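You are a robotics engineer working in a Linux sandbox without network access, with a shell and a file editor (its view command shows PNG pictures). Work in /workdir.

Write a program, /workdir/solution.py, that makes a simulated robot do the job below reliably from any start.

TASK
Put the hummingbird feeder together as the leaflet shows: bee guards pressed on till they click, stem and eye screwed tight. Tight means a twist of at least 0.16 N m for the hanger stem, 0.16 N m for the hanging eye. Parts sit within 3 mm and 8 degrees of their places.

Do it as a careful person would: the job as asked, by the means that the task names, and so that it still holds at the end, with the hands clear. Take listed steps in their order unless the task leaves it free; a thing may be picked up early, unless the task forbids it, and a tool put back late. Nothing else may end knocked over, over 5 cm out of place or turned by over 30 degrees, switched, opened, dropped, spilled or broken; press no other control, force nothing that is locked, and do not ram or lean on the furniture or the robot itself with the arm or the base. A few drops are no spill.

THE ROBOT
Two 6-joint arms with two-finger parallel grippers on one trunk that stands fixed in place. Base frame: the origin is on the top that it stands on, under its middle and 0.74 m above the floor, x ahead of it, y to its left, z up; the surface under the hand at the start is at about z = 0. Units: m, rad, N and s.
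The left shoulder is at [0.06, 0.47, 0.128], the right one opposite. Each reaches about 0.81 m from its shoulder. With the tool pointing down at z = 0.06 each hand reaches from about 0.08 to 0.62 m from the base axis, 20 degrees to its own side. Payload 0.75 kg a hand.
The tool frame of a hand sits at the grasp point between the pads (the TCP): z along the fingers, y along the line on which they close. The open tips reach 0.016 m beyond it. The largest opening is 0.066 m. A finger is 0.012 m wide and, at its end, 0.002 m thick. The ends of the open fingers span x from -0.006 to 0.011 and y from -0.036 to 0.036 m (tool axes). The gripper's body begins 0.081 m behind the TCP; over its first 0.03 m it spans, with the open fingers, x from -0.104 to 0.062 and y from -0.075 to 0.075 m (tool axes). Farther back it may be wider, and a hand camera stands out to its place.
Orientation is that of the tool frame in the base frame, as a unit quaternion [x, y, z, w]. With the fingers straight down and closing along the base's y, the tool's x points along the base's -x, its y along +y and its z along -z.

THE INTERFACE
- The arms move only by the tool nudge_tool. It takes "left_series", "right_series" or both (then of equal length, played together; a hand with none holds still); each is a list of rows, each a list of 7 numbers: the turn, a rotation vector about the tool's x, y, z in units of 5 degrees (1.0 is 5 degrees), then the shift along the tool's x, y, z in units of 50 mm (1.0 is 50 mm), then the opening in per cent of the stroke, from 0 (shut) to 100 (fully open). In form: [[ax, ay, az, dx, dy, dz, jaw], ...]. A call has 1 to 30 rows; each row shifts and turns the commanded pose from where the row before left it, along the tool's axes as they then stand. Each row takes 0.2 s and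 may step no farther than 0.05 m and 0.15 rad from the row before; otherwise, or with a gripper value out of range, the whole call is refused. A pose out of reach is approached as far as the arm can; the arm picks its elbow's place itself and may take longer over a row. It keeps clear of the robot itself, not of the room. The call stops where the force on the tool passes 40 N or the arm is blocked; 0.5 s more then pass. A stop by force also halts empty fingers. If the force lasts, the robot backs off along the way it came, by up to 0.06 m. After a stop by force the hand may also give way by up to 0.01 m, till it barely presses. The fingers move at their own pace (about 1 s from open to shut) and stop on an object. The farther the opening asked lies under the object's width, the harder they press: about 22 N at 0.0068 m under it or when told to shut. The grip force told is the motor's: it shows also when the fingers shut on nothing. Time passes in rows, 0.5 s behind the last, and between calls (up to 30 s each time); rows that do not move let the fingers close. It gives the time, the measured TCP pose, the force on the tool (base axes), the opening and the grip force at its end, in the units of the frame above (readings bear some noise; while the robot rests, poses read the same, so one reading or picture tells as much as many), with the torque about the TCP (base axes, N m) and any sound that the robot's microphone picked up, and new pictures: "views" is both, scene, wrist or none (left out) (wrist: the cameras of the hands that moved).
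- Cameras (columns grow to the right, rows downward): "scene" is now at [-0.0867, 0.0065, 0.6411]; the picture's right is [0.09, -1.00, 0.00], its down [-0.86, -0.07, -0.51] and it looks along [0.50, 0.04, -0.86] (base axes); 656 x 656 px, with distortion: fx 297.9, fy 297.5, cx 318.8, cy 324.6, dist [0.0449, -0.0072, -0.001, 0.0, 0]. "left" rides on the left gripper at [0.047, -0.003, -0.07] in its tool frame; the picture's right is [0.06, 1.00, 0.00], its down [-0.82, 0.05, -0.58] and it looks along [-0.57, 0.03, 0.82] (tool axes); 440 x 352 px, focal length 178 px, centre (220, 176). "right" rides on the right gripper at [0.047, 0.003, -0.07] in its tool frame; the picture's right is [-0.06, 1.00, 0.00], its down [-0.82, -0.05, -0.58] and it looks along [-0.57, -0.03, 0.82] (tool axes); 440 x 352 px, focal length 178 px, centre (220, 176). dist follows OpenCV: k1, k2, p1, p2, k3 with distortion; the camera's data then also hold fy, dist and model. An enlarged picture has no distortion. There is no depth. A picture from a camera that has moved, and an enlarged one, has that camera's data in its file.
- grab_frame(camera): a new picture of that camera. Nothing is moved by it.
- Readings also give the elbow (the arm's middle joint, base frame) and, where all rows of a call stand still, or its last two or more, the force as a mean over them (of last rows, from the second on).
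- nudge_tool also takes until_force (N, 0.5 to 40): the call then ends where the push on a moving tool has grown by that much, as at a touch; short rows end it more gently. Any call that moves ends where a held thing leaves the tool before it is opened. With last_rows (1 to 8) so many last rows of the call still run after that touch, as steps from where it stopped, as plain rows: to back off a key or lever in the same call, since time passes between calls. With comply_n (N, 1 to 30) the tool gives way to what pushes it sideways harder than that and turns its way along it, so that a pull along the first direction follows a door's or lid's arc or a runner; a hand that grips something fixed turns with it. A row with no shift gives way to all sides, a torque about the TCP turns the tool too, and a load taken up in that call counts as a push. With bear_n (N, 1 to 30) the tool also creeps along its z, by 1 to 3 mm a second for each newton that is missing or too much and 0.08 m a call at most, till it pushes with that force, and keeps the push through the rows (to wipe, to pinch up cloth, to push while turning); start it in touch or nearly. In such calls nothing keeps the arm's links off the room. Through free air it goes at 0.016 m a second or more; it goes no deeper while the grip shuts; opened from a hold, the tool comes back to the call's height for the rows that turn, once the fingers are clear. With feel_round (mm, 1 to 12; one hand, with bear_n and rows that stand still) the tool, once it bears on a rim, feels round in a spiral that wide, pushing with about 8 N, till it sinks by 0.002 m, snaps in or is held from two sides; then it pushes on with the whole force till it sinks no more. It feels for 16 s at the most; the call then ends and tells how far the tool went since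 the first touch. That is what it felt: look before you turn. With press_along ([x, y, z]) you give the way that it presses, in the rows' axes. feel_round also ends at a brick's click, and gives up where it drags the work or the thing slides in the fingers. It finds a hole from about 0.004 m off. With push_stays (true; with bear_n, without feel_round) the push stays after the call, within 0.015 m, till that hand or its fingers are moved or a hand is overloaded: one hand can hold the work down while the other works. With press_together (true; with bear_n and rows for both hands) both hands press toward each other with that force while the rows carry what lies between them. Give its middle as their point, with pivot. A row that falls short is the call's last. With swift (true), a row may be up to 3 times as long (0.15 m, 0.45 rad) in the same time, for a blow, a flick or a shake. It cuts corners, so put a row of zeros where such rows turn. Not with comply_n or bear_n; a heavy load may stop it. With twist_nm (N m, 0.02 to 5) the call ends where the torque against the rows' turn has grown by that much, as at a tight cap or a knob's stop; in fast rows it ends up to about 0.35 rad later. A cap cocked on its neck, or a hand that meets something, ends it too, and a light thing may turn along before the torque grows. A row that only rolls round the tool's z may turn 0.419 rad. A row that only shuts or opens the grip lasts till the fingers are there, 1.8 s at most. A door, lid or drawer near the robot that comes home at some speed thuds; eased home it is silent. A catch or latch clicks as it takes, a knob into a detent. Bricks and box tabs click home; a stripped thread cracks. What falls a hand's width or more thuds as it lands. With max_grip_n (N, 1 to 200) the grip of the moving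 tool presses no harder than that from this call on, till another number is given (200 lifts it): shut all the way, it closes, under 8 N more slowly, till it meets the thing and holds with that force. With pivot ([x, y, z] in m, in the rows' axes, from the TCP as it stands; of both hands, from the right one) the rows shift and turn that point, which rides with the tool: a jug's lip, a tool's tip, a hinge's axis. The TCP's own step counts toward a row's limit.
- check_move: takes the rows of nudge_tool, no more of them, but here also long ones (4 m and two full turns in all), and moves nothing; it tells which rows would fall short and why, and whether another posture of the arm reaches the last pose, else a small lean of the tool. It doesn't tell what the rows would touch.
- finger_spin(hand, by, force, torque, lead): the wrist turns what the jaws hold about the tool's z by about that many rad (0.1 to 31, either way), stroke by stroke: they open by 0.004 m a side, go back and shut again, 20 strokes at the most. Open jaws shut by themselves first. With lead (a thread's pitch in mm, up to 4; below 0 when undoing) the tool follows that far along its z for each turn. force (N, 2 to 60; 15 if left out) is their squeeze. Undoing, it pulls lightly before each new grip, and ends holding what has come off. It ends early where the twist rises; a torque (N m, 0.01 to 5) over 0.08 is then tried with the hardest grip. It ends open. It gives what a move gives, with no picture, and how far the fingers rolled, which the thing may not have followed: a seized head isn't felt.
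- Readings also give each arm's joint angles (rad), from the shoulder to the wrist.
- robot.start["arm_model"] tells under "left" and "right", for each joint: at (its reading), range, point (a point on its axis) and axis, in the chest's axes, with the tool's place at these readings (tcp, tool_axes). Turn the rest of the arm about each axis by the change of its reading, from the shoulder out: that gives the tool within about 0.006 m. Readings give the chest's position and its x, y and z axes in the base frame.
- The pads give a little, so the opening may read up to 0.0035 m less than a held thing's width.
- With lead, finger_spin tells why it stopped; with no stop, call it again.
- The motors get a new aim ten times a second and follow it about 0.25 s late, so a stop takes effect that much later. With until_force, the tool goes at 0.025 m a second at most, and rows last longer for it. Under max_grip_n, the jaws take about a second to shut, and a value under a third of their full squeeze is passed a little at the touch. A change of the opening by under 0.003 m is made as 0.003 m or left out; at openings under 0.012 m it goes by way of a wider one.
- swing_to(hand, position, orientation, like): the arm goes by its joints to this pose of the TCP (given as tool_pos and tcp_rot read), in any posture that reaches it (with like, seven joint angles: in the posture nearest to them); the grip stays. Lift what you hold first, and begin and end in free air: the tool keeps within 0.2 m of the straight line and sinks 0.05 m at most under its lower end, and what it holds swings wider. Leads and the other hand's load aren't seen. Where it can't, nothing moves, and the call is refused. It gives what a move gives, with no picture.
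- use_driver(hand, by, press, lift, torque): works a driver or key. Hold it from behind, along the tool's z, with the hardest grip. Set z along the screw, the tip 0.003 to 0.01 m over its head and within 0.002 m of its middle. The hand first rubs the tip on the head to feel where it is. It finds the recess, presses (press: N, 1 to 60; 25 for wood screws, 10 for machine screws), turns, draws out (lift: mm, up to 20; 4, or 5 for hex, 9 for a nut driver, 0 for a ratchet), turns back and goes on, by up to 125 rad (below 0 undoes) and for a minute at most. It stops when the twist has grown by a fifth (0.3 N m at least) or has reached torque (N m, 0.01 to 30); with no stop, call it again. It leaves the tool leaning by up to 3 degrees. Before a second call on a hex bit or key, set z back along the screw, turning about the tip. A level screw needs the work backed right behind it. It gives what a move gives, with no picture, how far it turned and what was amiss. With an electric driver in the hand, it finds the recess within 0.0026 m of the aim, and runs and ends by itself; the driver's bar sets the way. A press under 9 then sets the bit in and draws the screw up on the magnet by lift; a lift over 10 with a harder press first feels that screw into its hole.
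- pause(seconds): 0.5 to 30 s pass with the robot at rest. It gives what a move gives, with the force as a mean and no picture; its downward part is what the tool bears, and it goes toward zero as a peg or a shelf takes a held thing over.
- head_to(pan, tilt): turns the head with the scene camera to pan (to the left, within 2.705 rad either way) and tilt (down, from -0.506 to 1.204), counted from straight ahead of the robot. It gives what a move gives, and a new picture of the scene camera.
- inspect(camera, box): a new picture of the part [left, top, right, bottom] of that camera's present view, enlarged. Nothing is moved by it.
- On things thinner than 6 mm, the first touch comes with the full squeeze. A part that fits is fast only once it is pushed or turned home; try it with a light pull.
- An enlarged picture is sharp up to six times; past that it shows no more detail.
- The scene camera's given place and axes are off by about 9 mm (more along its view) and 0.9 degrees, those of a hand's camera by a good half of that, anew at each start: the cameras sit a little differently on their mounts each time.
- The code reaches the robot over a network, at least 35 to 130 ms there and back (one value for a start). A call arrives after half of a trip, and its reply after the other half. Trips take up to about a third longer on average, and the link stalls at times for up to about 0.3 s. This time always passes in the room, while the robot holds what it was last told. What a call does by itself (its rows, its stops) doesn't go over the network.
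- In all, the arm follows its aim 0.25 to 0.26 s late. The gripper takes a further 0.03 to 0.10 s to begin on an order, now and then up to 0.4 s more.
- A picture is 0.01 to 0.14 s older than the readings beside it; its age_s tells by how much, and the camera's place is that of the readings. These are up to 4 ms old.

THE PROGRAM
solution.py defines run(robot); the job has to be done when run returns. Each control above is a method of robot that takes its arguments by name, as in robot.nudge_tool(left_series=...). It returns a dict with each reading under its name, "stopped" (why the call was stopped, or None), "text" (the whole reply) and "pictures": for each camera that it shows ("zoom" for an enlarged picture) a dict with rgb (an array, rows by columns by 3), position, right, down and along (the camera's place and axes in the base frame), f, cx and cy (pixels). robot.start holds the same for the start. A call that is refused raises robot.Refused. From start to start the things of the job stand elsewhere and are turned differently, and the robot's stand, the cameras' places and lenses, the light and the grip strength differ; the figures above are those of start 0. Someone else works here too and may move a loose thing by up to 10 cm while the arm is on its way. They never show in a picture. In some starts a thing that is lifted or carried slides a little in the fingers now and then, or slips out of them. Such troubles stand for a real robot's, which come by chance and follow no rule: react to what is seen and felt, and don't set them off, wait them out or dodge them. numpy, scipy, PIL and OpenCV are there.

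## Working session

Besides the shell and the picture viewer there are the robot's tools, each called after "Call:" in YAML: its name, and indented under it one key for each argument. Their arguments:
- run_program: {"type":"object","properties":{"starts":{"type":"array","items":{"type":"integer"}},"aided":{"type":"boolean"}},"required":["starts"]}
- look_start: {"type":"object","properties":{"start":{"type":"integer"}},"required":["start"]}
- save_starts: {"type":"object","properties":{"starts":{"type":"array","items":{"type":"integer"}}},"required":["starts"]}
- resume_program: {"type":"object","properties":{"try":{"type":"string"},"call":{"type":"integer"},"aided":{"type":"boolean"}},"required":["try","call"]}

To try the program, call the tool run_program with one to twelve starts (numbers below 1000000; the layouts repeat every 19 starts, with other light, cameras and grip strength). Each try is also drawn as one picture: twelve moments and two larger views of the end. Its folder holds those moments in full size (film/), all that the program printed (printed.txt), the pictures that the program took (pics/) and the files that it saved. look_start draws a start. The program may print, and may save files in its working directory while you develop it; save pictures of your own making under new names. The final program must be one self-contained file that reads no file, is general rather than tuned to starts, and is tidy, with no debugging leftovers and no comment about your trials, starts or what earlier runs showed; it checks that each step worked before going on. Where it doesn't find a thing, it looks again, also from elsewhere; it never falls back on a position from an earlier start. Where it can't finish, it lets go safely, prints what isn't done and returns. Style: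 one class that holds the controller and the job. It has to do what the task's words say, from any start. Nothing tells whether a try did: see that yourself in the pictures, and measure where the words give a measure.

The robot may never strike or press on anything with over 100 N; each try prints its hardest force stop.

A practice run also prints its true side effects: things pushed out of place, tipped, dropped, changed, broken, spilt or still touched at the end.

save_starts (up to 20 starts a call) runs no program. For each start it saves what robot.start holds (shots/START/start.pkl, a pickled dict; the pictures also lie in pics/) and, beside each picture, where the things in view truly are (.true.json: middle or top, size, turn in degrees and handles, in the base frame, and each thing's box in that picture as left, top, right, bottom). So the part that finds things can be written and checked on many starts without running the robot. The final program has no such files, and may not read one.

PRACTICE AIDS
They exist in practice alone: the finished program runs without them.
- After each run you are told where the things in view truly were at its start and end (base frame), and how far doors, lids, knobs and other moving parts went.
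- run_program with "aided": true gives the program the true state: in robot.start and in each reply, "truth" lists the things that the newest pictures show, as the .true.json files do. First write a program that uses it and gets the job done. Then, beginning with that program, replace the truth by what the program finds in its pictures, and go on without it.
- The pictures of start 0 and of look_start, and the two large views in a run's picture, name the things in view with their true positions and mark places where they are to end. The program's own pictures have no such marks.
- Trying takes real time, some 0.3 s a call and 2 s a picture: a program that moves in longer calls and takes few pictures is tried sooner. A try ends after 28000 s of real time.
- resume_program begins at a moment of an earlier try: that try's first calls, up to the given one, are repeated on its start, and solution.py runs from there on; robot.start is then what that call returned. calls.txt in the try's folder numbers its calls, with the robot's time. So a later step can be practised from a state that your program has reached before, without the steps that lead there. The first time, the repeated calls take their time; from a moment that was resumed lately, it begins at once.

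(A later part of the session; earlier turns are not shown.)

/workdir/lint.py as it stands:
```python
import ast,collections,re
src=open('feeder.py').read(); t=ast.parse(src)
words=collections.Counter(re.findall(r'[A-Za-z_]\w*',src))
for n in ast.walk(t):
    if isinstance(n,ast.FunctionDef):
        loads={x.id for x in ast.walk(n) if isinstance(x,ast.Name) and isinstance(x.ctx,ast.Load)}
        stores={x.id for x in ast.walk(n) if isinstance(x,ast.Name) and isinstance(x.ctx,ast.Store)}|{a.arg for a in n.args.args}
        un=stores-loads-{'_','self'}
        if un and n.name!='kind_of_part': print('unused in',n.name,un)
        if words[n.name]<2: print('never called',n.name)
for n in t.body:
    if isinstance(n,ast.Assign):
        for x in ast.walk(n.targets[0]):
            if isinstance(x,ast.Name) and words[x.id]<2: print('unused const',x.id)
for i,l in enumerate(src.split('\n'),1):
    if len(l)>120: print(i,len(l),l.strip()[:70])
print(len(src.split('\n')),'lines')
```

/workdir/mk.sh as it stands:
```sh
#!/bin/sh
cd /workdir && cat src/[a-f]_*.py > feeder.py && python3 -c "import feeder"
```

```bash
cd /workdir && for f in $(grep -l "slipped" runs/0[23]*/dev.txt); do for n in $(grep -n "RAISED.*slipped" $f | cut -d: -f1); do echo "== $f"; sed -n "$((n-7)),$((n))p" $f | grep -v "  obs\|recog" | cut -c1-150; done; done; ls -d runs/02[4-9]* runs/03* | wc -l
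```

```text
== runs/022_start12/dev.txt
[336 528s]   go r 2 [ 415 -131   56] e [ 0.1  0.2 -1.3] dq [-1  5 -4  2  2  4] F [2.2, 2.0, -0.2]
[338 530s]   go r 5 [ 415 -129   16] e [ 0.2  1.7 -0.9] dq [  3   6 -10  -2   1  -1] F [0.4, 0.2, -0.1]
[339 532s]   go r 1 [ 415 -131   17] e [-0.  -0.5  0.2] dq [ 0  0  0 -2  2 -1] F [-1.5, -1.5, 0.0]
[342 535s]   EXTRA {'stopped in row 5 (right hand)': 'the held thing left the tool; the commanded pose is now the measured one'}
[342 535s] pick RAISED RuntimeError('the stem has slipped out of the fingers')
== runs/022_start12/dev.txt
[336 528s]   go r 2 [ 415 -131   56] e [ 0.1  0.2 -1.3] dq [-1  5 -4  2  2  4] F [2.2, 2.0, -0.2]
[338 530s]   go r 5 [ 415 -129   16] e [ 0.2  1.7 -0.9] dq [  3   6 -10  -2   1  -1] F [0.4, 0.2, -0.1]
[339 532s]   go r 1 [ 415 -131   17] e [-0.  -0.5  0.2] dq [ 0  0  0 -2  2 -1] F [-1.5, -1.5, 0.0]
[342 535s]   EXTRA {'stopped in row 5 (right hand)': 'the held thing left the tool; the commanded pose is now the measured one'}
[342 535s] pick RAISED RuntimeError('the stem has slipped out of the fingers')
[342 535s] relay RAISED RuntimeError('the stem has slipped out of the fingers')
== runs/022_start12/dev.txt
[338 530s]   go r 5 [ 415 -129   16] e [ 0.2  1.7 -0.9] dq [  3   6 -10  -2   1  -1] F [0.4, 0.2, -0.1]
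[339 532s]   go r 1 [ 415 -131   17] e [-0.  -0.5  0.2] dq [ 0  0  0 -2  2 -1] F [-1.5, -1.5, 0.0]
[342 535s]   EXTRA {'stopped in row 5 (right hand)': 'the held thing left the tool; the commanded pose is now the measured one'}
[342 535s] pick RAISED RuntimeError('the stem has slipped out of the fingers')
[342 535s] relay RAISED RuntimeError('the stem has slipped out of the fingers')
[342 535s] fetch RAISED RuntimeError('the stem has slipped out of the fingers')
== runs/024_start10/dev.txt
[61 129s]   go r 16 [194 -75  58] e [ 0.5  0.5 -0.2] dq [ 0  3 -4 -2  3  4] F [1.1, 2.9, -1.2]
[63 130s]   go r 5 [194 -77  20] e [0.6 0.4 1.6] dq [-1 -1 -5  0  7  5] F [-0.6, 0.8, 1.7]
[64 132s]   go r 1 [193 -78  18] e [-0.4 -0.8 -0.1] dq [ 1  1 -1 -1  6  0] F [-1.2, -1.9, -1.0]
[65 133s]   grip eye14 w 32.8 N 33.1
[67 134s]   EXTRA {'stopped in row 5 (right hand)': 'the held thing left the tool; the commanded pose is now the measured one'}
[69 136s] pick RAISED RuntimeError('the eye has slipped out of the fingers') 
== runs/024_start10/dev.txt
[146 255s] pick left flower2 [159 212  18]/180
[147 259s]   go l 12 [159 211  59] e [ 0.1 -0.2  0.5] dq [ 2 -1 -1 -3  0 10] F [1.4, -1.8, -0.5]
[149 260s]   go l 5 [159 211  19] e [-0.3 -0.7  0.8] dq [ 2 -3  0 -8 -1  9] F [-0.2, -0.5, 2.1]
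[150 262s]   grip flower2 w 32.4 N 33.0
[152 263s]   EXTRA {'stopped in row 5 (left hand)': 'the held thing left the tool; the commanded pose is now the measured one'}
[154 265s] pick RAISED RuntimeError('the flower has slipped out of the fingers') 
== runs/024_start12/dev.txt
[293 451s]   go l 16 [281 469 249] e [ 0.5 -0.7 -0.9] dq [-4  5 -1  1  1 -3] F [1.6, 0.0, 0.8]
[294 455s]   go r 14 [ 408 -129   57] e [-1.  -1.5 -0.1] dq [ -1 -14  26  -1 -14   3] F [-4.3, -3.9, -0.1]
[296 457s]   go r 5 [ 411 -132   16] e [ 0.5 -1.3 -1.5] dq [-2 -1  7 -2 -6  1] F [-2.4, -1.9, 0.4]
[297 458s]   grip stem12 w 10.7 N 32.7
[299 460s]   EXTRA {'stopped in row 5 (right hand)': 'the held thing left the tool; the commanded pose is now the measured one'}
[301 462s] pick RAISED RuntimeError('the stem has slipped out of the fingers') 
== runs/027_start10/dev.txt
[197 324s]   go r 1 [ 201 -269   19] e [-0.2  0.   0.7] dq [ 0 -6  3  1 -3  0] F [-0.2, -0.7, -0.4]
[198 325s]   grip flower3 w 32.4 N 32.7
[200 327s]   go r 4 [ 199 -271   59] e [-1.1 -0.9 -0. ] dq [ 3 -2  2 -2  4  1] F [0.9, -0.2, -1.6]
[200 327s] fetch -> right w [48.4, 32.4]
[200 327s] fit right flower3
[201 328s]   EXTRA {'stopped in row 5 (right hand)': 'the held thing left the tool; the commanded pose is now the measured one'}
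[203 330s] fit RAISED RuntimeError('the flower has slipped out of the fingers') 
== runs/027_start10/dev.txt
[466 730s]   go r 1 [ 350 -174   21] e [0.5 0.5 1.3] dq [ 0 -4  2  0 -4  0] F [0.0, -0.7, 2.0]
[467 731s]   grip eye14 w 20.8 N 33.1
[469 733s]   go r 4 [ 349 -175   59] e [-1.5 -0.5 -1.9] dq [ 0  3  3  3  2 -3] F [-0.6, -0.5, -2.1]
[469 733s] fetch -> right w [66.0, 20.8]
[469 733s] fit right eye14
[470 736s]   EXTRA {'stopped in row 7 (right hand)': 'the held thing left the tool; the commanded pose is now the measured one'}
[472 737s] fit RAISED RuntimeError('the eye has slipped out of the fingers') 
== runs/027_start21/dev.txt
[56 103s]   go l 5 [252 -21  23] e [ 0.7 -1.   3.1] dq [ 0 -3 -6  3  5  2] F [-0.2, -0.9, 0.9]
[57 104s]   go l 1 [251 -20  20] e [-0.2  0.4  0.9] dq [ 0 -3  1  0  1  0] F [-1.2, 0.9, 0.1]
[58 105s]   grip guard9 w 14.4 N 31.0
[60 106s]   go l 4 [252 -18  58] e [ 0.9  0.7 -1.8] dq [2 4 0 1 1 1] F [-0.2, 0.2, -1.7]
[60 106s] put_down left guard9 [275 300   0]/0
[61 110s]   EXTRA {'stopped in row 16 (left hand)': 'the held thing left the tool; the commanded pose is now the measured one'}
[63 112s] put_down RAISED RuntimeError('the guard has slipped out of the fingers') 
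== runs/027_start21/dev.txt
[136 223s]   go r 5 [ 309 -432   17] e [ 0.2 -1.2 -1.1] dq [-3  3  2 -2 -6 -4] F [0.2, 0.2, 1.4]
[137 224s]   grip flower5 w 32.3 N 31.5
[139 226s]   go r 4 [ 308 -432   58] e [-0.3 -0.1 -0.1] dq [ 0  3 -3 -1  6  4] F [0.2, -0.5, -1.2]
[139 226s] fetch -> right w [48.3, 32.3]
[139 226s] fit right flower5
[140 228s]   EXTRA {'stopped in row 8 (right hand)': 'the held thing left the tool; the commanded pose is now the measured one'}
[142 230s] fit RAISED RuntimeError('the flower has slipped out of the fingers') 
== runs/029_start21/dev.txt
[97 170s]   go l 14 [470 385  64] e [-1.5  3.4  0.6] dq [ 5 -9 12  4 -6  6] F [3.2, -0.7, 0.0]
[99 172s]   go l 5 [471 383  24] e [1.3 0.3 1.1] dq [ 4 -4  2 -6 -8  6] F [0.8, -0.8, 1.7]
[100 174s]   grip cover1 w 36.3 N 30.8
[102 175s]   EXTRA {'stopped in row 5 (left hand)': 'the held thing left the tool; the commanded pose is now the measured one'}
[104 177s] pick RAISED RuntimeError('the cover has slipped out of the fingers') 
== runs/029_start21/dev.txt
[337 503s]   go l 7 [475 172  21] e [ 0.9 -1.3  1.7] dq [-1  0 -6 -1  2  0] F [0.3, -0.7, 0.2]
[338 504s]   go l 1 [475 173  21] e [ 0.8 -0.7  1.1] dq [ 0 -3  1  1 -6 -1] F [-0.1, 1.1, 0.3]
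[339 505s]   go l 1 [475 174  20] e [ 1.  -0.5  2.1] dq [ 1 -4 -1 -1 -2  2] F [0.1, -0.3, 1.6]
[340 506s]   grip stem12 w 25.3 N 31.1
[342 508s]   EXTRA {'stopped in row 5 (left hand)': 'the held thing left the tool; the commanded pose is now the measured one'}
[344 509s] pick RAISED RuntimeError('the stem has slipped out of the fingers') 
== runs/029_start33/dev.txt
[74 142s]   go l 15 [163  80  61] e [-2.8 -1.8 -0.1] dq [-6  3 -4 -5  1 -5] F [-1.0, 2.1, 0.1]
[76 144s]   go l 5 [167  81  22] e [ 0.9 -0.5  1.1] dq [ 1 -2 -1  2 -1  1] F [0.0, -0.3, 0.7]
[77 146s]   grip moat13 w 50.7 N 26.1
[79 148s]   EXTRA {'stopped in row 5 (left hand)': 'the held thing left the tool; the commanded pose is now the measured one'}
[81 149s] pick RAISED RuntimeError('the moat has slipped out of the fingers') 
== runs/029_start33/dev.txt
[354 529s]   go r 1 [ 203 -197   20] e [-0.3  0.6  0.1] dq [  0   0   0   4  -2 -11] F [0.0, 0.6, -0.2]
[355 530s]   grip guard11 w 15.2 N 26.1
[357 532s]   go r 4 [ 204 -200   59] e [-0.2 -1.4 -0.6] dq [ -2   1   1   2   5 -15] F [-0.5, 0.7, -0.8]
[357 532s] fetch -> right w [48.4, 15.2]
[357 532s] fit right guard11
[358 534s]   EXTRA {'stopped in row 9 (right hand)': 'the held thing left the tool; the commanded pose is now the measured one'}
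[360 536s] fit RAISED RuntimeError('the guard has slipped out of the fingers') 
== runs/031_start51/dev.txt
[98 169s]   go l 17 [275 473  63] e [ 1.9 -0.6  0. ] dq [-5  5 -5  3 -3 -4] F [2.3, -0.1, 0.0]
[100 172s]   go l 5 [273 472  24] e [ 0.5 -0.2  0.7] dq [-1  1 -4  1  6 -4] F [0.1, -0.6, 1.1]
[101 173s]   grip cover1 w 36.7 N 33.2
[103 174s]   EXTRA {'stopped in row 5 (left hand)': 'the held thing left the tool; the commanded pose is now the measured one'}
[105 176s] pick RAISED RuntimeError('the cover has slipped out of the fingers') 
56
```

```bash
cd /workdir && ./mk.sh && python3 lint.py; wc -l feeder.py src/*.py; diff feeder.py scratch/feeder031.py && echo same; cat solution.py
```

```text
never called __init__
1803 lines
  1802 feeder.py
   304 src/a_geometry.py
   233 src/b_vision.py
   685 src/c_class.py
   164 src/d_job.py
   290 src/e_fit.py
   126 src/f_steps.py
  3604 total
same
import sys; sys.path.insert(0,'/workdir')
from dev import *
def run(robot):
    F.TRIES=6; make(robot).build()
```

```bash
cd /workdir && cat src/f_steps.py
```

```text
    # ------------------------------------------------------------ the job

    def withdraw(self, arm):
        """Draws the tool a little up and then back along its fingers, or else on up, into the clear."""
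        here, chart, paths = rise(0.012) @ self.pose(arm.tool), self.chart(), []
        least = self.present_clearance(arm, arm.width, chart)
        for way in (-here[:3, 2], [0, 0, 1]):
            path = self.joints(arm, shift(np.outer(np.arange(17) * 0.01, way)) @ here)
            safe = reachable(arm.side, path, RESERVE) & self.is_clear(arm, path, arm.width, chart, False, least)
            paths.append(path[np.logical_and.accumulate(safe)])
            free = np.flatnonzero(self.is_clear(arm, paths[-1][2:], arm.width, chart, True))
            if len(free):
                return self.drive(arm, path[:free[0] + 3], pace=0.6)
        self.drive(arm, np.vstack([arm.q, max(paths, key=len)[:5]]), pace=0.6)

    def free_hand(self, arm):
        """Leaves what a hand holds where it is safe, and brings the hand into the clear."""
        part = self.load(arm)
        if part and (part.fitted or KINDS[part.kind].threaded and part.bearer and self.depth(part) > ENTERED):
            self.leave_on_seat(arm, part)
        elif part:
            self.withdraw(arm)
            tilts = sorted(KINDS[part.kind].grips, key=lambda tilt: abs(tilt * DEG - lean(self.pose(part))))
            rests = (self.berth(arm, part, part.T, self.free_spots(part), tilt, self.chart(), picky)
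                     for tilt in tilts for picky in (True, False))
            rest = next((rest for rest in rests if rest is not None), None)
            require(rest is not None, f"there is no place for the {part.kind}")
            self.put_down(arm, part, rest)
        else:
            self.let_go(arm, arm.width + 12 * MM)
        self.withdraw(arm)

    def attempt(self, action, *arguments):
        """Does a step; after a setback it frees the hands, looks over the table and tries another way."""
        for self.setbacks in range(TRIES):
            try:
                if self.setbacks:
                    self.free_hands()
                    self.survey()
                return action(*arguments)
            except Exception as trouble:
                print("Setback:", trouble)
        raise RuntimeError("too many setbacks")

    def free_hands(self):
        for arm in sorted(self.arms, key=lambda arm: arm.opening == 0):
            if not arm.parked:
                self.free_hand(arm)

    def in_the_way(self, part):
        """Whether a part lies on the work place, or would be shut in between that and the camera's pole."""
        need = 0.19 if part is self.cover else WORK_ROOM + max(part.shape.radius - 0.018, 0)
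        place = self.place(part)
        if part.kind in ("moat", "eye"):
            return off_work_place(place) < need or apart(place, (0.06, 0)) < 0.1
        return apart(place, WORK_PLACE) < need or apart(place, (0.06, 0)) < 0.07

    def set_dish(self):
        """Stands the dish on the work place, with room round it."""
        for _ in self.parts:
            blocking = [part for part in self.loose_parts() if part is not self.dish and self.in_the_way(part)]
            if not any(self.relay(part) for part in blocking):
                break
        require(not blocking, "the work place can't be cleared")
        if apart(self.place(self.dish), WORK_PLACE) > 12 * MM:
            require(self.relay(self.dish, (WORK_PLACE[None], np.zeros(1))), "the dish can't be moved")
        self.dish.secure = True

    def next_kind(self):
        return next((part.kind for part in self.parts[1:] if not part.secure), None)

    def advance(self):
        """Puts the next part on the feeder and makes it fast."""
        kind = self.next_kind()
        place = TOP_PLACE if kind in ("moat", "eye") else WORK_PLACE
        if kind == "cover":
            self.set_dish()
        elif kind and self.setbacks % 3 == 2:  # perhaps the work is easier from another side
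            self.slide_feeder([place], -130 * DEG)
        elif kind and apart(self.place(self.cover), place) > 14 * MM:
            self.slide_feeder([place])
        if kind and not any(part.fitted and not part.secure for part in self.parts):
            arm = self.fetch(kind)
            self.fit(arm, self.load(arm))
        for part in self.parts:
            if part.fitted and not part.secure:
                self.screw_tight(part) if KINDS[part.kind].threaded else self.press_home(part)

    def build(self):
        try:
            for arm in self.arms:
                self.take_command(arm)
            self.attempt(self.survey)
            for arm in self.arms[::-1]:
                self.attempt(self.calibrate, arm)
            self.assemble()
        except Exception as trouble:
            print("Giving up:", trouble)
        self.finish()

    def assemble(self):
        """Works through the leaflet's steps until a last look shows every part in its place."""
        for _ in range(2 * len(self.parts)):
            if self.next_kind():
                self.attempt(self.advance)
            else:
                self.attempt(self.survey)
                if not self.next_kind():
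                    return

    def finish(self):
        for _ in range(3):
            try:
                self.free_hands()
                for arm in self.arms:
                    self.park(arm)
                break
            except Exception as trouble:
                print("Setback:", trouble)
        missing = [part.kind for part in self.parts if not part.secure]
        print("Not done: " + ", ".join(missing) if missing else "The feeder is put together.")


def run(robot):
    Feeder(robot).build()
```

```bash
cd /workdir && cp solution.py dev_solution.py && cp feeder.py solution.py && grep -n -i -E "truth|open\(|pickle|sys\.path|import " solution.py
```

```text
7:from contextlib import suppress
8:from itertools import islice, product
9:from types import SimpleNamespace as Record
11:import cv2
12:import numpy as np
13:from scipy.spatial.distance import cdist
14:from scipy.spatial.transform import Rotation
```

Call:
run_program:
  starts: [100,101,102,103,104,105,106,107,108,109,110,111]
  aided: false

```text
start 100: the program ran to its end; ended at 966 s after 636 calls; force stops 0; side effects: none; picture: runs/032_start100/film.png
truly, at the start (base frame, m): feeder dish middle [0.388, 0.108, 0.032], turned 8.0 degrees; feeder cover middle [0.291, 0.463, 0.014], turned -64.0 degrees; feeder flower middle [0.209, -0.265, 0.008], turned 14.0 degrees; feeder flower middle [0.399, -0.173, 0.008], turned 119.0 degrees; feeder flower middle [0.069, -0.063, 0.008], turned 180.0 degrees; feeder flower middle [0.145, -0.227, 0.008], turned 83.0 degrees; feeder flower middle [0.147, 0.026, 0.008], turned -66.0 degrees; ant moat middle [0.338, 0.25, 0.012], turned -32.0 degrees; bee guard middle [0.086, -0.13, 0.008], turned 31.0 degrees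; bee guard middle [0.319, -0.091, 0.008], turned -22.0 degrees; bee guard middle [0.269, 0.037, 0.008], turned -166.0 degrees; bee guard middle [0.239, 0.084, 0.008], turned 106.0 degrees; bee guard middle [0.322, -0.161, 0.008], turned -150.0 degrees; hanger stem middle [0.489, 0.343, 0.01], turned 68.0 degrees; hanging eye middle [0.289, -0.037, 0.008], turned -110.0 degrees; hummingbird feeder leaflet middle [0.616, -0.116, 0.133], turned -92.0 degrees
truly, at the end (base frame, m): feeder cover middle [0.261, 0.002, 0.044], turned -1.0 degrees; feeder flower middle [0.206, -0.015, 0.041], turned -3.0 degrees; feeder flower middle [0.316, -0.016, 0.041], turned -73.0 degrees; feeder flower middle [0.295, 0.048, 0.041], turned 141.0 degrees; feeder flower middle [0.228, 0.049, 0.041], turned -75.0 degrees; feeder flower middle [0.261, -0.056, 0.041], turned -144.0 degrees; ant moat middle [0.26, 0.002, 0.118], turned -169.0 degrees; bee guard middle [0.261, -0.056, 0.057], turned 117.0 degrees; bee guard middle [0.296, 0.049, 0.057], turned -177.0 degrees; bee guard middle [0.206, -0.015, 0.057], turned -152.0 degrees; bee guard middle [0.316, -0.017, 0.057], turned -112.0 degrees; bee guard middle [0.228, 0.049, 0.057], turned 91.0 degrees; hanger stem middle [0.261, 0.002, 0.096], turned -136.0 degrees; hanging eye middle [0.261, 0.002, 0.155], turned 77.0 degrees
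Setback: this arm can't bring the flower to its place
Setback: the flower isn't as it was seen
The feeder is put together.

start 101: the program ran to its end; ended at 813 s after 535 calls; force stops 0; side effects: none; picture: runs/032_start101/film.png
truly, at the start (base frame, m): feeder dish middle [0.415, 0.118, 0.032], turned 0.0 degrees; feeder cover middle [0.326, 0.448, 0.014], turned 8.0 degrees; feeder flower middle [0.226, -0.082, 0.008], turned -110.0 degrees; feeder flower middle [0.108, -0.294, 0.008], turned 61.0 degrees; feeder flower middle [0.225, -0.011, 0.008], turned 16.0 degrees; feeder flower middle [0.355, -0.062, 0.008], turned -150.0 degrees; feeder flower middle [0.193, -0.171, 0.008], turned 9.0 degrees; ant moat middle [0.247, 0.168, 0.012], turned 96.0 degrees; bee guard middle [0.163, -0.251, 0.008], turned 177.0 degrees; bee guard middle [0.297, -0.144, 0.008], turned 163.0 degrees; bee guard middle [0.383, -0.16, 0.008], turned -84.0 degrees; bee guard middle [0.071, 0.156, 0.008], turned -66.0 degrees; bee guard middle [0.386, -0.334, 0.008], turned 71.0 degrees; hanger stem middle [0.149, 0.259, 0.01], turned 160.0 degrees; hanging eye middle [0.293, 0.264, 0.008], turned -86.0 degrees; hummingbird feeder leaflet middle [0.653, -0.191, 0.133], turned -88.0 degrees
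truly, at the end (base frame, m): feeder cover middle [0.256, -0.016, 0.044], turned -26.0 degrees; feeder flower middle [0.199, -0.008, 0.041], turned -98.0 degrees; feeder flower middle [0.308, 0.011, 0.041], turned -99.0 degrees; feeder flower middle [0.298, -0.056, 0.041], turned 45.0 degrees; feeder flower middle [0.231, -0.068, 0.041], turned 43.0 degrees; feeder flower middle [0.246, 0.041, 0.041], turned -96.0 degrees; ant moat middle [0.257, -0.017, 0.118], turned 93.0 degrees; bee guard middle [0.247, 0.041, 0.057], turned 3.0 degrees; bee guard middle [0.231, -0.068, 0.057], turned 148.0 degrees; bee guard middle [0.199, -0.007, 0.057], turned -79.0 degrees; bee guard middle [0.308, 0.011, 0.057], turned 111.0 degrees; bee guard middle [0.298, -0.056, 0.057], turned 83.0 degrees; hanger stem middle [0.256, -0.016, 0.096], turned 87.0 degrees; hanging eye middle [0.256, -0.016, 0.155], turned 174.0 degrees
The feeder is put together.

start 102: the program ran to its end; ended at 857 s after 583 calls; force stops 0; side effects: none; picture: runs/032_start102/film.png
truly, at the start (base frame, m): feeder dish middle [0.467, 0.138, 0.032], turned 40.0 degrees; feeder cover middle [0.457, 0.406, 0.014], turned 105.0 degrees; feeder flower middle [0.409, -0.195, 0.008], turned -90.0 degrees; feeder flower middle [0.444, -0.063, 0.008], turned -13.0 degrees; feeder flower middle [0.313, -0.082, 0.008], turned -178.0 degrees; feeder flower middle [0.24, 0.031, 0.008], turned -93.0 degrees; feeder flower middle [0.485, -0.124, 0.008], turned -127.0 degrees; ant moat middle [0.128, 0.136, 0.012], turned 35.0 degrees; bee guard middle [0.341, -0.203, 0.008], turned -171.0 degrees; bee guard middle [0.269, 0.26, 0.008], turned 139.0 degrees; bee guard middle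 [0.273, -0.204, 0.008], turned -116.0 degrees; bee guard middle [0.315, 0.072, 0.008], turned 26.0 degrees; bee guard middle [0.171, -0.061, 0.008], turned -50.0 degrees; hanger stem middle [0.187, 0.314, 0.01], turned 144.0 degrees; hanging eye middle [0.352, -0.281, 0.008], turned -88.0 degrees; hummingbird feeder leaflet middle [0.68, -0.214, 0.133], turned -99.0 degrees
truly, at the end (base frame, m): feeder cover middle [0.224, 0.005, 0.044], turned -89.0 degrees; feeder flower middle [0.206, 0.06, 0.041], turned -161.0 degrees; feeder flower middle [0.207, -0.05, 0.041], turned -86.0 degrees; feeder flower middle [0.272, -0.028, 0.041], turned -15.0 degrees; feeder flower middle [0.271, 0.04, 0.041], turned 127.0 degrees; feeder flower middle [0.166, 0.005, 0.041], turned -90.0 degrees; ant moat middle [0.224, 0.005, 0.118], turned -40.0 degrees; bee guard middle [0.166, 0.005, 0.057], turned 123.0 degrees; bee guard middle [0.207, -0.05, 0.057], turned -98.0 degrees; bee guard middle [0.206, 0.06, 0.057], turned 125.0 degrees; bee guard middle [0.272, -0.028, 0.057], turned 165.0 degrees; bee guard middle [0.271, 0.04, 0.057], turned -170.0 degrees; hanger stem middle [0.225, 0.006, 0.096], turned 51.0 degrees; hanging eye middle [0.225, 0.006, 0.155], turned -32.0 degrees
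Setback: the flower isn't as it was seen
The feeder is put together.

start 103: the program ran to its end; ended at 823 s after 576 calls; force stops 0; side effects: none; picture: runs/032_start103/film.png
truly, at the start (base frame, m): feeder dish middle [0.531, 0.357, 0.032], turned -104.0 degrees; feeder cover middle [0.268, 0.331, 0.014], turned -168.0 degrees; feeder flower middle [0.342, -0.107, 0.008], turned 161.0 degrees; feeder flower middle [0.413, -0.009, 0.008], turned 3.0 degrees; feeder flower middle [0.259, -0.154, 0.008], turned -176.0 degrees; feeder flower middle [0.127, -0.249, 0.008], turned -124.0 degrees; feeder flower middle [0.45, -0.175, 0.008], turned 111.0 degrees; ant moat middle [0.255, -0.006, 0.012], turned 41.0 degrees; bee guard middle [0.316, -0.293, 0.008], turned 41.0 degrees; bee guard middle [0.243, -0.364, 0.008], turned -23.0 degrees; bee guard middle [0.467, -0.349, 0.008], turned 149.0 degrees; bee guard middle [0.43, -0.077, 0.008], turned 144.0 degrees; bee guard middle [0.317, -0.207, 0.008], turned 157.0 degrees; hanger stem middle [0.487, 0.013, 0.01], turned -80.0 degrees; hanging eye middle [0.537, 0.225, 0.008], turned 87.0 degrees; hummingbird feeder leaflet middle [0.66, -0.282, 0.133], turned -97.0 degrees
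truly, at the end (base frame, m): feeder dish middle [0.229, 0.012, 0.032], turned 83.0 degrees; feeder cover middle [0.23, 0.011, 0.044], turned 25.0 degrees; feeder flower middle [0.187, -0.028, 0.041], turned 167.0 degrees; feeder flower middle [0.24, 0.068, 0.041], turned 25.0 degrees; feeder flower middle [0.179, 0.039, 0.041], turned 171.0 degrees; feeder flower middle [0.287, 0.019, 0.041], turned -47.0 degrees; feeder flower middle [0.254, -0.041, 0.041], turned 97.0 degrees; ant moat middle [0.228, 0.011, 0.118], turned 5.0 degrees; bee guard middle [0.179, 0.039, 0.057], turned 23.0 degrees; bee guard middle [0.287, 0.019, 0.057], turned 131.0 degrees; bee guard middle [0.254, -0.041, 0.057], turned 154.0 degrees; bee guard middle [0.241, 0.068, 0.057], turned 146.0 degrees; bee guard middle [0.187, -0.028, 0.057], turned 163.0 degrees; hanger stem middle [0.229, 0.012, 0.096], turned -114.0 degrees; hanging eye middle [0.229, 0.012, 0.155], turned 19.0 degrees
Setback: the guard isn't as it was seen
Setback: the other hand can't hold the feeder
The feeder is put together.

start 104: the program ran to its end; ended at 371 s after 236 calls; force stops 0; side effects: none; picture: runs/032_start104/film.png
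truly, at the start (base frame, m): feeder dish middle [0.332, 0.014, 0.032], turned 173.0 degrees; feeder cover middle [0.332, 0.386, 0.014], turned 31.0 degrees; feeder flower middle [0.253, -0.243, 0.008], turned -150.0 degrees; feeder flower middle [0.302, -0.352, 0.008], turned -41.0 degrees; feeder flower middle [0.157, -0.205, 0.008], turned -2.0 degrees; feeder flower middle [0.389, -0.167, 0.008], turned -85.0 degrees; feeder flower middle [0.161, 0.017, 0.008], turned -38.0 degrees; ant moat middle [0.142, -0.116, 0.012], turned -175.0 degrees; bee guard middle [0.447, 0.13, 0.008], turned 136.0 degrees; bee guard middle [0.299, -0.171, 0.008], turned -126.0 degrees; bee guard middle [0.206, -0.153, 0.008], turned -148.0 degrees; bee guard middle [0.456, -0.109, 0.008], turned -88.0 degrees; bee guard middle [0.316, -0.295, 0.008], turned 133.0 degrees; hanger stem middle [0.16, 0.147, 0.01], turned 76.0 degrees; hanging eye middle [0.308, 0.165, 0.008], turned 150.0 degrees; hummingbird feeder leaflet middle [0.637, -0.178, 0.133], turned -94.0 degrees
truly, at the end (base frame, m): feeder dish middle [0.27, 0.005, 0.032], turned -167.0 degrees; feeder cover middle [0.553, 0.3, 0.014], turned -96.0 degrees; feeder flower middle [0.253, -0.243, 0.008], turned -150.0 degrees; feeder flower middle [0.302, -0.352, 0.008], turned -41.0 degrees; feeder flower middle [0.157, -0.205, 0.008], turned -2.0 degrees; feeder flower middle [0.389, -0.167, 0.008], turned -85.0 degrees; feeder flower middle [0.381, -0.249, 0.008], turned -51.0 degrees; ant moat middle [0.142, -0.116, 0.012], turned -175.0 degrees; bee guard middle [0.447, 0.13, 0.008], turned 136.0 degrees; bee guard middle [0.299, -0.171, 0.008], turned -126.0 degrees; bee guard middle [0.206, -0.153, 0.008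], turned -148.0 degrees; bee guard middle [0.456, -0.109, 0.008], turned -88.0 degrees; bee guard middle [0.316, -0.295, 0.008], turned 133.0 degrees; hanger stem middle [0.16, 0.147, 0.01], turned 76.0 degrees; hanging eye middle [0.308, 0.165, 0.008], turned 150.0 degrees
Setback: the hand hasn't got to its aim
Setback: the hand hasn't got to its aim
Setback: the cover isn't as it was seen
Setback: the hand hasn't got to its aim
Setback: the cover isn't seen in the hand
Setback: the cover isn't as it was seen
Setback: the cover isn't seen in the hand
Setback: the cover isn't seen in the hand
Setback: the cover isn't seen in the hand
Setback: the cover isn't seen in the hand
Giving up: too many setbacks
Not done: cover, flower, flower, flower, flower, flower, guard, guard, guard, guard, guard, stem, moat, eye

start 105: the program ran to its end; ended at 899 s after 578 calls; force stops 0; side effects: none; picture: runs/032_start105/film.png
truly, at the start (base frame, m): feeder dish middle [0.232, 0.085, 0.032], turned 83.0 degrees; feeder cover middle [0.366, 0.328, 0.014], turned -4.0 degrees; feeder flower middle [0.319, -0.137, 0.008], turned -25.0 degrees; feeder flower middle [0.218, -0.351, 0.008], turned 50.0 degrees; feeder flower middle [0.085, -0.225, 0.008], turned 177.0 degrees; feeder flower middle [0.155, 0.21, 0.008], turned -2.0 degrees; feeder flower middle [0.295, -0.35, 0.008], turned 91.0 degrees; ant moat middle [0.091, -0.134, 0.012], turned -50.0 degrees; bee guard middle [0.284, -0.078, 0.008], turned -136.0 degrees; bee guard middle [0.29, -0.245, 0.008], turned -106.0 degrees; bee guard middle [0.441, 0.071, 0.008], turned -159.0 degrees; bee guard middle [0.166, -0.214, 0.008], turned -27.0 degrees; bee guard middle [0.253, -0.235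, 0.008], turned -137.0 degrees; hanger stem middle [0.409, -0.036, 0.01], turned -19.0 degrees; hanging eye middle [0.187, -0.091, 0.008], turned 170.0 degrees; hummingbird feeder leaflet middle [0.559, -0.297, 0.133], turned -91.0 degrees
truly, at the end (base frame, m): feeder cover middle [0.216, 0.009, 0.044], turned -62.0 degrees; feeder flower middle [0.227, -0.048, 0.041], turned 80.0 degrees; feeder flower middle [0.274, 0.001, 0.041], turned 153.0 degrees; feeder flower middle [0.241, 0.061, 0.041], turned 83.0 degrees; feeder flower middle [0.175, 0.049, 0.041], turned -62.0 degrees; feeder flower middle [0.166, -0.018, 0.041], turned 82.0 degrees; ant moat middle [0.216, 0.009, 0.118], turned -18.0 degrees; bee guard middle [0.274, 0.001, 0.057], turned -35.0 degrees; bee guard middle [0.165, -0.018, 0.057], turned -111.0 degrees; bee guard middle [0.241, 0.062, 0.057], turned 23.0 degrees; bee guard middle [0.174, 0.049, 0.057], turned -43.0 degrees; bee guard middle [0.227, -0.048, 0.057], turned -92.0 degrees; hanger stem middle [0.215, 0.009, 0.096], turned -148.0 degrees; hanging eye middle [0.215, 0.009, 0.155], turned 0.0 degrees; hummingbird feeder leaflet middle [0.559, -0.297, 0.133], turned -91.0 degrees
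Setback: the guard isn't as it was seen
The feeder is put together.

start 106: the program ran to its end; ended at 914 s after 588 calls; force stops 0; side effects: none; picture: runs/032_start106/film.png
truly, at the start (base frame, m): feeder dish middle [0.33, -0.1, 0.032], turned -90.0 degrees; feeder cover middle [0.143, 0.242, 0.014], turned -51.0 degrees; feeder flower middle [0.177, -0.163, 0.008], turned 6.0 degrees; feeder flower middle [0.37, -0.404, 0.008], turned -59.0 degrees; feeder flower middle [0.412, -0.264, 0.008], turned -29.0 degrees; feeder flower middle [0.441, -0.046, 0.008], turned 1.0 degrees; feeder flower middle [0.188, 0.044, 0.008], turned 40.0 degrees; ant moat middle [0.24, -0.232, 0.012], turned -26.0 degrees; bee guard middle [0.343, -0.225, 0.008], turned 130.0 degrees; bee guard middle [0.204, -0.404, 0.008], turned -85.0 degrees; bee guard middle [0.159, -0.309, 0.008], turned -132.0 degrees; bee guard middle [0.388, -0.211, 0.008], turned 170.0 degrees; bee guard middle [0.219, -0.079, 0.008], turned -153.0 degrees; hanger stem middle [0.518, 0.039, 0.01], turned -1.0 degrees; hanging eye middle [0.518, -0.118, 0.008], turned 136.0 degrees
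truly, at the end (base frame, m): feeder cover middle [0.233, -0.01, 0.044], turned -18.0 degrees; feeder flower middle [0.175, -0.01, 0.041], turned -89.0 degrees; feeder flower middle [0.215, -0.065, 0.041], turned -18.0 degrees; feeder flower middle [0.279, -0.044, 0.041], turned 55.0 degrees; feeder flower middle [0.28, 0.024, 0.041], turned 53.0 degrees; feeder flower middle [0.215, 0.045, 0.041], turned -18.0 degrees; ant moat middle [0.233, -0.01, 0.118], turned -88.0 degrees; bee guard middle [0.175, -0.01, 0.057], turned 83.0 degrees; bee guard middle [0.215, -0.065, 0.057], turned -46.0 degrees; bee guard middle [0.215, 0.046, 0.057], turned -139.0 degrees; bee guard middle [0.28, -0.044, 0.057], turned 44.0 degrees; bee guard middle [0.28, 0.025, 0.057], turned 77.0 degrees; hanger stem middle [0.232, -0.01, 0.096], turned -171.0 degrees; hanging eye middle [0.232, -0.01, 0.155], turned 174.0 degrees; hummingbird feeder leaflet middle [0.622, -0.46, 0.133], turned -97.0 degrees
Setback: the guard has slipped out of the fingers
Setback: the guard has slipped out of the fingers
The feeder is put together.

start 107: the program ran to its end; ended at 872 s after 564 calls; force stops 0; side effects: none; picture: runs/032_start107/film.png
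truly, at the start (base frame, m): feeder dish middle [0.372, 0.002, 0.032], turned -87.0 degrees; feeder cover middle [0.392, 0.373, 0.014], turned 134.0 degrees; feeder flower middle [0.186, -0.172, 0.008], turned 58.0 degrees; feeder flower middle [0.343, -0.305, 0.008], turned -41.0 degrees; feeder flower middle [0.167, -0.347, 0.008], turned 135.0 degrees; feeder flower middle [0.554, 0.107, 0.008], turned 37.0 degrees; feeder flower middle [0.416, -0.405, 0.008], turned 171.0 degrees; ant moat middle [0.362, 0.176, 0.012], turned 17.0 degrees; bee guard middle [0.342, -0.484, 0.008], turned 166.0 degrees; bee guard middle [0.262, -0.12, 0.008], turned 22.0 degrees; bee guard middle [0.295, 0.126, 0.008], turned -169.0 degrees; bee guard middle [0.363, -0.216, 0.008], turned -50.0 degrees; bee guard middle [0.418, -0.33, 0.008], turned 18.0 degrees; hanger stem middle [0.406, -0.135, 0.01], turned 35.0 degrees; hanging eye middle [0.449, -0.248, 0.008], turned -120.0 degrees; hummingbird feeder leaflet middle [0.651, -0.261, 0.133], turned -96.0 degrees
truly, at the end (base frame, m): feeder cover middle [0.218, -0.004, 0.044], turned 63.0 degrees; feeder flower middle [0.192, 0.047, 0.041], turned -80.0 degrees; feeder flower middle [0.161, -0.013, 0.041], turned -83.0 degrees; feeder flower middle [0.209, -0.061, 0.041], turned 134.0 degrees; feeder flower middle [0.259, 0.037, 0.041], turned -153.0 degrees; feeder flower middle [0.27, -0.031, 0.041], turned -155.0 degrees; ant moat middle [0.218, -0.005, 0.118], turned -3.0 degrees; bee guard middle [0.161, -0.013, 0.057], turned 168.0 degrees; bee guard middle [0.27, -0.031, 0.057], turned 114.0 degrees; bee guard middle [0.26, 0.036, 0.057], turned 24.0 degrees; bee guard middle [0.209, -0.062, 0.057], turned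 -80.0 degrees; bee guard middle [0.192, 0.048, 0.057], turned -109.0 degrees; hanger stem middle [0.218, -0.004, 0.096], turned -23.0 degrees; hanging eye middle [0.218, -0.004, 0.155], turned 170.0 degrees
Setback: the flower isn't as it was seen
The feeder is put together.

start 108: the program ran to its end; ended at 914 s after 587 calls; force stops 0; side effects: none; picture: runs/032_start108/film.png
truly, at the start (base frame, m): feeder dish middle [0.35, 0.053, 0.032], turned -151.0 degrees; feeder cover middle [0.281, 0.466, 0.014], turned 62.0 degrees; feeder flower middle [0.493, -0.275, 0.008], turned 168.0 degrees; feeder flower middle [0.177, -0.054, 0.008], turned -175.0 degrees; feeder flower middle [0.42, -0.119, 0.008], turned -12.0 degrees; feeder flower middle [0.537, 0.217, 0.008], turned -157.0 degrees; feeder flower middle [0.231, -0.111, 0.008], turned -109.0 degrees; ant moat middle [0.184, 0.116, 0.012], turned -92.0 degrees; bee guard middle [0.241, -0.193, 0.008], turned -155.0 degrees; bee guard middle [0.21, 0.02, 0.008], turned 17.0 degrees; bee guard middle [0.138, -0.111, 0.008], turned 179.0 degrees; bee guard middle [0.525, 0.002, 0.008], turned -42.0 degrees; bee guard middle [0.429, -0.176, 0.008], turned -3.0 degrees; hanger stem middle [0.585, 0.076, 0.01], turned -100.0 degrees; hanging eye middle [0.326, 0.223, 0.008], turned -160.0 degrees; hummingbird feeder leaflet middle [0.659, -0.186, 0.133], turned -91.0 degrees
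truly, at the end (base frame, m): feeder cover middle [0.225, -0.002, 0.044], turned -95.0 degrees; feeder flower middle [0.268, -0.041, 0.041], turned 120.0 degrees; feeder flower middle [0.275, 0.028, 0.041], turned -168.0 degrees; feeder flower middle [0.202, -0.055, 0.041], turned -23.0 degrees; feeder flower middle [0.212, 0.054, 0.041], turned -22.0 degrees; feeder flower middle [0.167, 0.003, 0.041], turned -95.0 degrees; ant moat middle [0.224, -0.002, 0.118], turned -175.0 degrees; bee guard middle [0.167, 0.003, 0.057], turned 109.0 degrees; bee guard middle [0.212, 0.054, 0.057], turned -164.0 degrees; bee guard middle [0.268, -0.041, 0.057], turned -45.0 degrees; bee guard middle [0.274, 0.027, 0.057], turned 18.0 degrees; bee guard middle [0.202, -0.056, 0.057], turned -74.0 degrees; hanger stem middle [0.224, -0.001, 0.096], turned 14.0 degrees; hanging eye middle [0.224, -0.001, 0.155], turned 32.0 degrees
The feeder is put together.

start 109: the program ran to its end; ended at 892 s after 569 calls; force stops 0; side effects: none; picture: runs/032_start109/film.png
truly, at the start (base frame, m): feeder dish middle [0.311, 0.086, 0.032], turned -90.0 degrees; feeder cover middle [0.292, 0.44, 0.014], turned -149.0 degrees; feeder flower middle [0.381, -0.131, 0.008], turned 9.0 degrees; feeder flower middle [0.26, -0.085, 0.008], turned -118.0 degrees; feeder flower middle [0.014, -0.118, 0.008], turned -87.0 degrees; feeder flower middle [0.193, 0.173, 0.008], turned 83.0 degrees; feeder flower middle [0.375, -0.218, 0.008], turned -93.0 degrees; ant moat middle [0.158, 0.082, 0.012], turned -20.0 degrees; bee guard middle [0.503, -0.099, 0.008], turned -128.0 degrees; bee guard middle [0.147, -0.099, 0.008], turned 28.0 degrees; bee guard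 middle [0.21, -0.169, 0.008], turned 148.0 degrees; bee guard middle [0.405, -0.064, 0.008], turned 8.0 degrees; bee guard middle [0.254, -0.267, 0.008], turned -144.0 degrees; hanger stem middle [0.122, 0.239, 0.01], turned 143.0 degrees; hanging eye middle [0.436, 0.027, 0.008], turned -62.0 degrees; hummingbird feeder leaflet middle [0.645, -0.169, 0.133], turned -89.0 degrees
truly, at the end (base frame, m): feeder cover middle [0.246, -0.008, 0.044], turned -15.0 degrees; feeder flower middle [0.225, 0.046, 0.041], turned -88.0 degrees; feeder flower middle [0.189, -0.011, 0.041], turned -159.0 degrees; feeder flower middle [0.231, -0.065, 0.041], turned -160.0 degrees; feeder flower middle [0.294, -0.04, 0.041], turned -159.0 degrees; feeder flower middle [0.291, 0.028, 0.041], turned 129.0 degrees; ant moat middle [0.245, -0.009, 0.118], turned -15.0 degrees; bee guard middle [0.294, -0.04, 0.057], turned -120.0 degrees; bee guard middle [0.231, -0.064, 0.057], turned 51.0 degrees; bee guard middle [0.225, 0.046, 0.057], turned -26.0 degrees; bee guard middle [0.188, -0.011, 0.057], turned 162.0 degrees; bee guard middle [0.291, 0.028, 0.057], turned 30.0 degrees; hanger stem middle [0.246, -0.008, 0.096], turned 75.0 degrees; hanging eye middle [0.246, -0.008, 0.155], turned -148.0 degrees
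The feeder is put together.

start 110: the program ran to its end; ended at 821 s after 565 calls; force stops 0; side effects: none; picture: runs/032_start110/film.png
truly, at the start (base frame, m): feeder dish middle [0.258, 0.178, 0.032], turned 167.0 degrees; feeder cover middle [0.285, 0.453, 0.014], turned -23.0 degrees; feeder flower middle [0.217, -0.038, 0.008], turned 59.0 degrees; feeder flower middle [0.33, -0.155, 0.008], turned -92.0 degrees; feeder flower middle [0.328, 0.002, 0.008], turned 127.0 degrees; feeder flower middle [0.395, -0.183, 0.008], turned -35.0 degrees; feeder flower middle [0.327, -0.267, 0.008], turned 66.0 degrees; ant moat middle [0.102, -0.065, 0.012], turned -126.0 degrees; bee guard middle [0.392, -0.086, 0.008], turned -113.0 degrees; bee guard middle [0.257, -0.231, 0.008], turned -173.0 degrees; bee guard middle [0.427, 0.141, 0.008], turned 149.0 degrees; bee guard middle [0.391, -0.287, 0.008], turned -1.0 degrees; bee guard middle [0.352, -0.056, 0.008], turned -51.0 degrees; hanger stem middle [0.122, 0.236, 0.01], turned 170.0 degrees; hanging eye middle [0.49, 0.147, 0.008], turned 164.0 degrees; hummingbird feeder leaflet middle [0.614, -0.224, 0.133], turned -87.0 degrees
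truly, at the end (base frame, m): feeder cover middle [0.244, 0.016, 0.044], turned -115.0 degrees; feeder flower middle [0.273, -0.034, 0.041], turned -114.0 degrees; feeder flower middle [0.192, 0.04, 0.041], turned 173.0 degrees; feeder flower middle [0.301, 0.028, 0.041], turned -43.0 degrees; feeder flower middle [0.205, -0.026, 0.041], turned -43.0 degrees; feeder flower middle [0.251, 0.074, 0.041], turned -42.0 degrees; ant moat middle [0.246, 0.018, 0.118], turned -12.0 degrees; bee guard middle [0.191, 0.041, 0.057], turned 114.0 degrees; bee guard middle [0.251, 0.074, 0.057], turned 27.0 degrees; bee guard middle [0.273, -0.034, 0.057], turned -136.0 degrees; bee guard middle [0.205, -0.026, 0.057], turned -79.0 degrees; bee guard middle [0.301, 0.028, 0.057], turned 110.0 degrees; hanger stem middle [0.245, 0.017, 0.096], turned 52.0 degrees; hanging eye middle [0.245, 0.017, 0.155], turned -70.0 degrees; hummingbird feeder leaflet middle [0.614, -0.224, 0.133], turned -87.0 degrees
The feeder is put together.

start 111: the program ran to its end; ended at 755 s after 517 calls; force stops 0; side effects: none; picture: runs/032_start111/film.png
truly, at the start (base frame, m): feeder dish middle [0.298, 0.162, 0.032], turned -159.0 degrees; feeder cover middle [0.307, 0.436, 0.014], turned 60.0 degrees; feeder flower middle [0.283, -0.06, 0.008], turned -134.0 degrees; feeder flower middle [0.113, -0.255, 0.008], turned 141.0 degrees; feeder flower middle [0.422, -0.287, 0.008], turned 23.0 degrees; feeder flower middle [0.302, -0.142, 0.008], turned 45.0 degrees; feeder flower middle [0.5, -0.066, 0.008], turned -35.0 degrees; ant moat middle [0.111, 0.095, 0.012], turned -51.0 degrees; bee guard middle [0.421, -0.019, 0.008], turned -6.0 degrees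; bee guard middle [0.133, -0.187, 0.008], turned -11.0 degrees; bee guard middle [0.48, 0.118, 0.008], turned 59.0 degrees; bee guard middle [0.364, -0.193, 0.008], turned -89.0 degrees; bee guard middle [0.076, -0.101, 0.008], turned 49.0 degrees; hanger stem middle [0.376, -0.009, 0.01], turned -79.0 degrees; hanging eye middle [0.18, -0.119, 0.008], turned 150.0 degrees; hummingbird feeder leaflet middle [0.654, -0.133, 0.133], turned -92.0 degrees
truly, at the end (base frame, m): feeder cover middle [0.221, -0.012, 0.044], turned -19.0 degrees; feeder flower middle [0.268, 0.021, 0.041], turned 125.0 degrees; feeder flower middle [0.202, -0.067, 0.041], turned 126.0 degrees; feeder flower middle [0.163, -0.011, 0.041], turned -90.0 degrees; feeder flower middle [0.204, 0.043, 0.041], turned -91.0 degrees; feeder flower middle [0.267, -0.046, 0.041], turned -90.0 degrees; ant moat middle [0.22, -0.011, 0.118], turned -92.0 degrees; bee guard middle [0.268, 0.022, 0.057], turned -65.0 degrees; bee guard middle [0.203, 0.044, 0.057], turned -158.0 degrees; bee guard middle [0.267, -0.046, 0.057], turned 141.0 degrees; bee guard middle [0.163, -0.011, 0.057], turned 145.0 degrees; bee guard middle [0.202, -0.067, 0.057], turned 132.0 degrees; hanger stem middle [0.221, -0.011, 0.096], turned 73.0 degrees; hanging eye middle [0.221, -0.011, 0.155], turned -179.0 degrees
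The feeder is put together.
```

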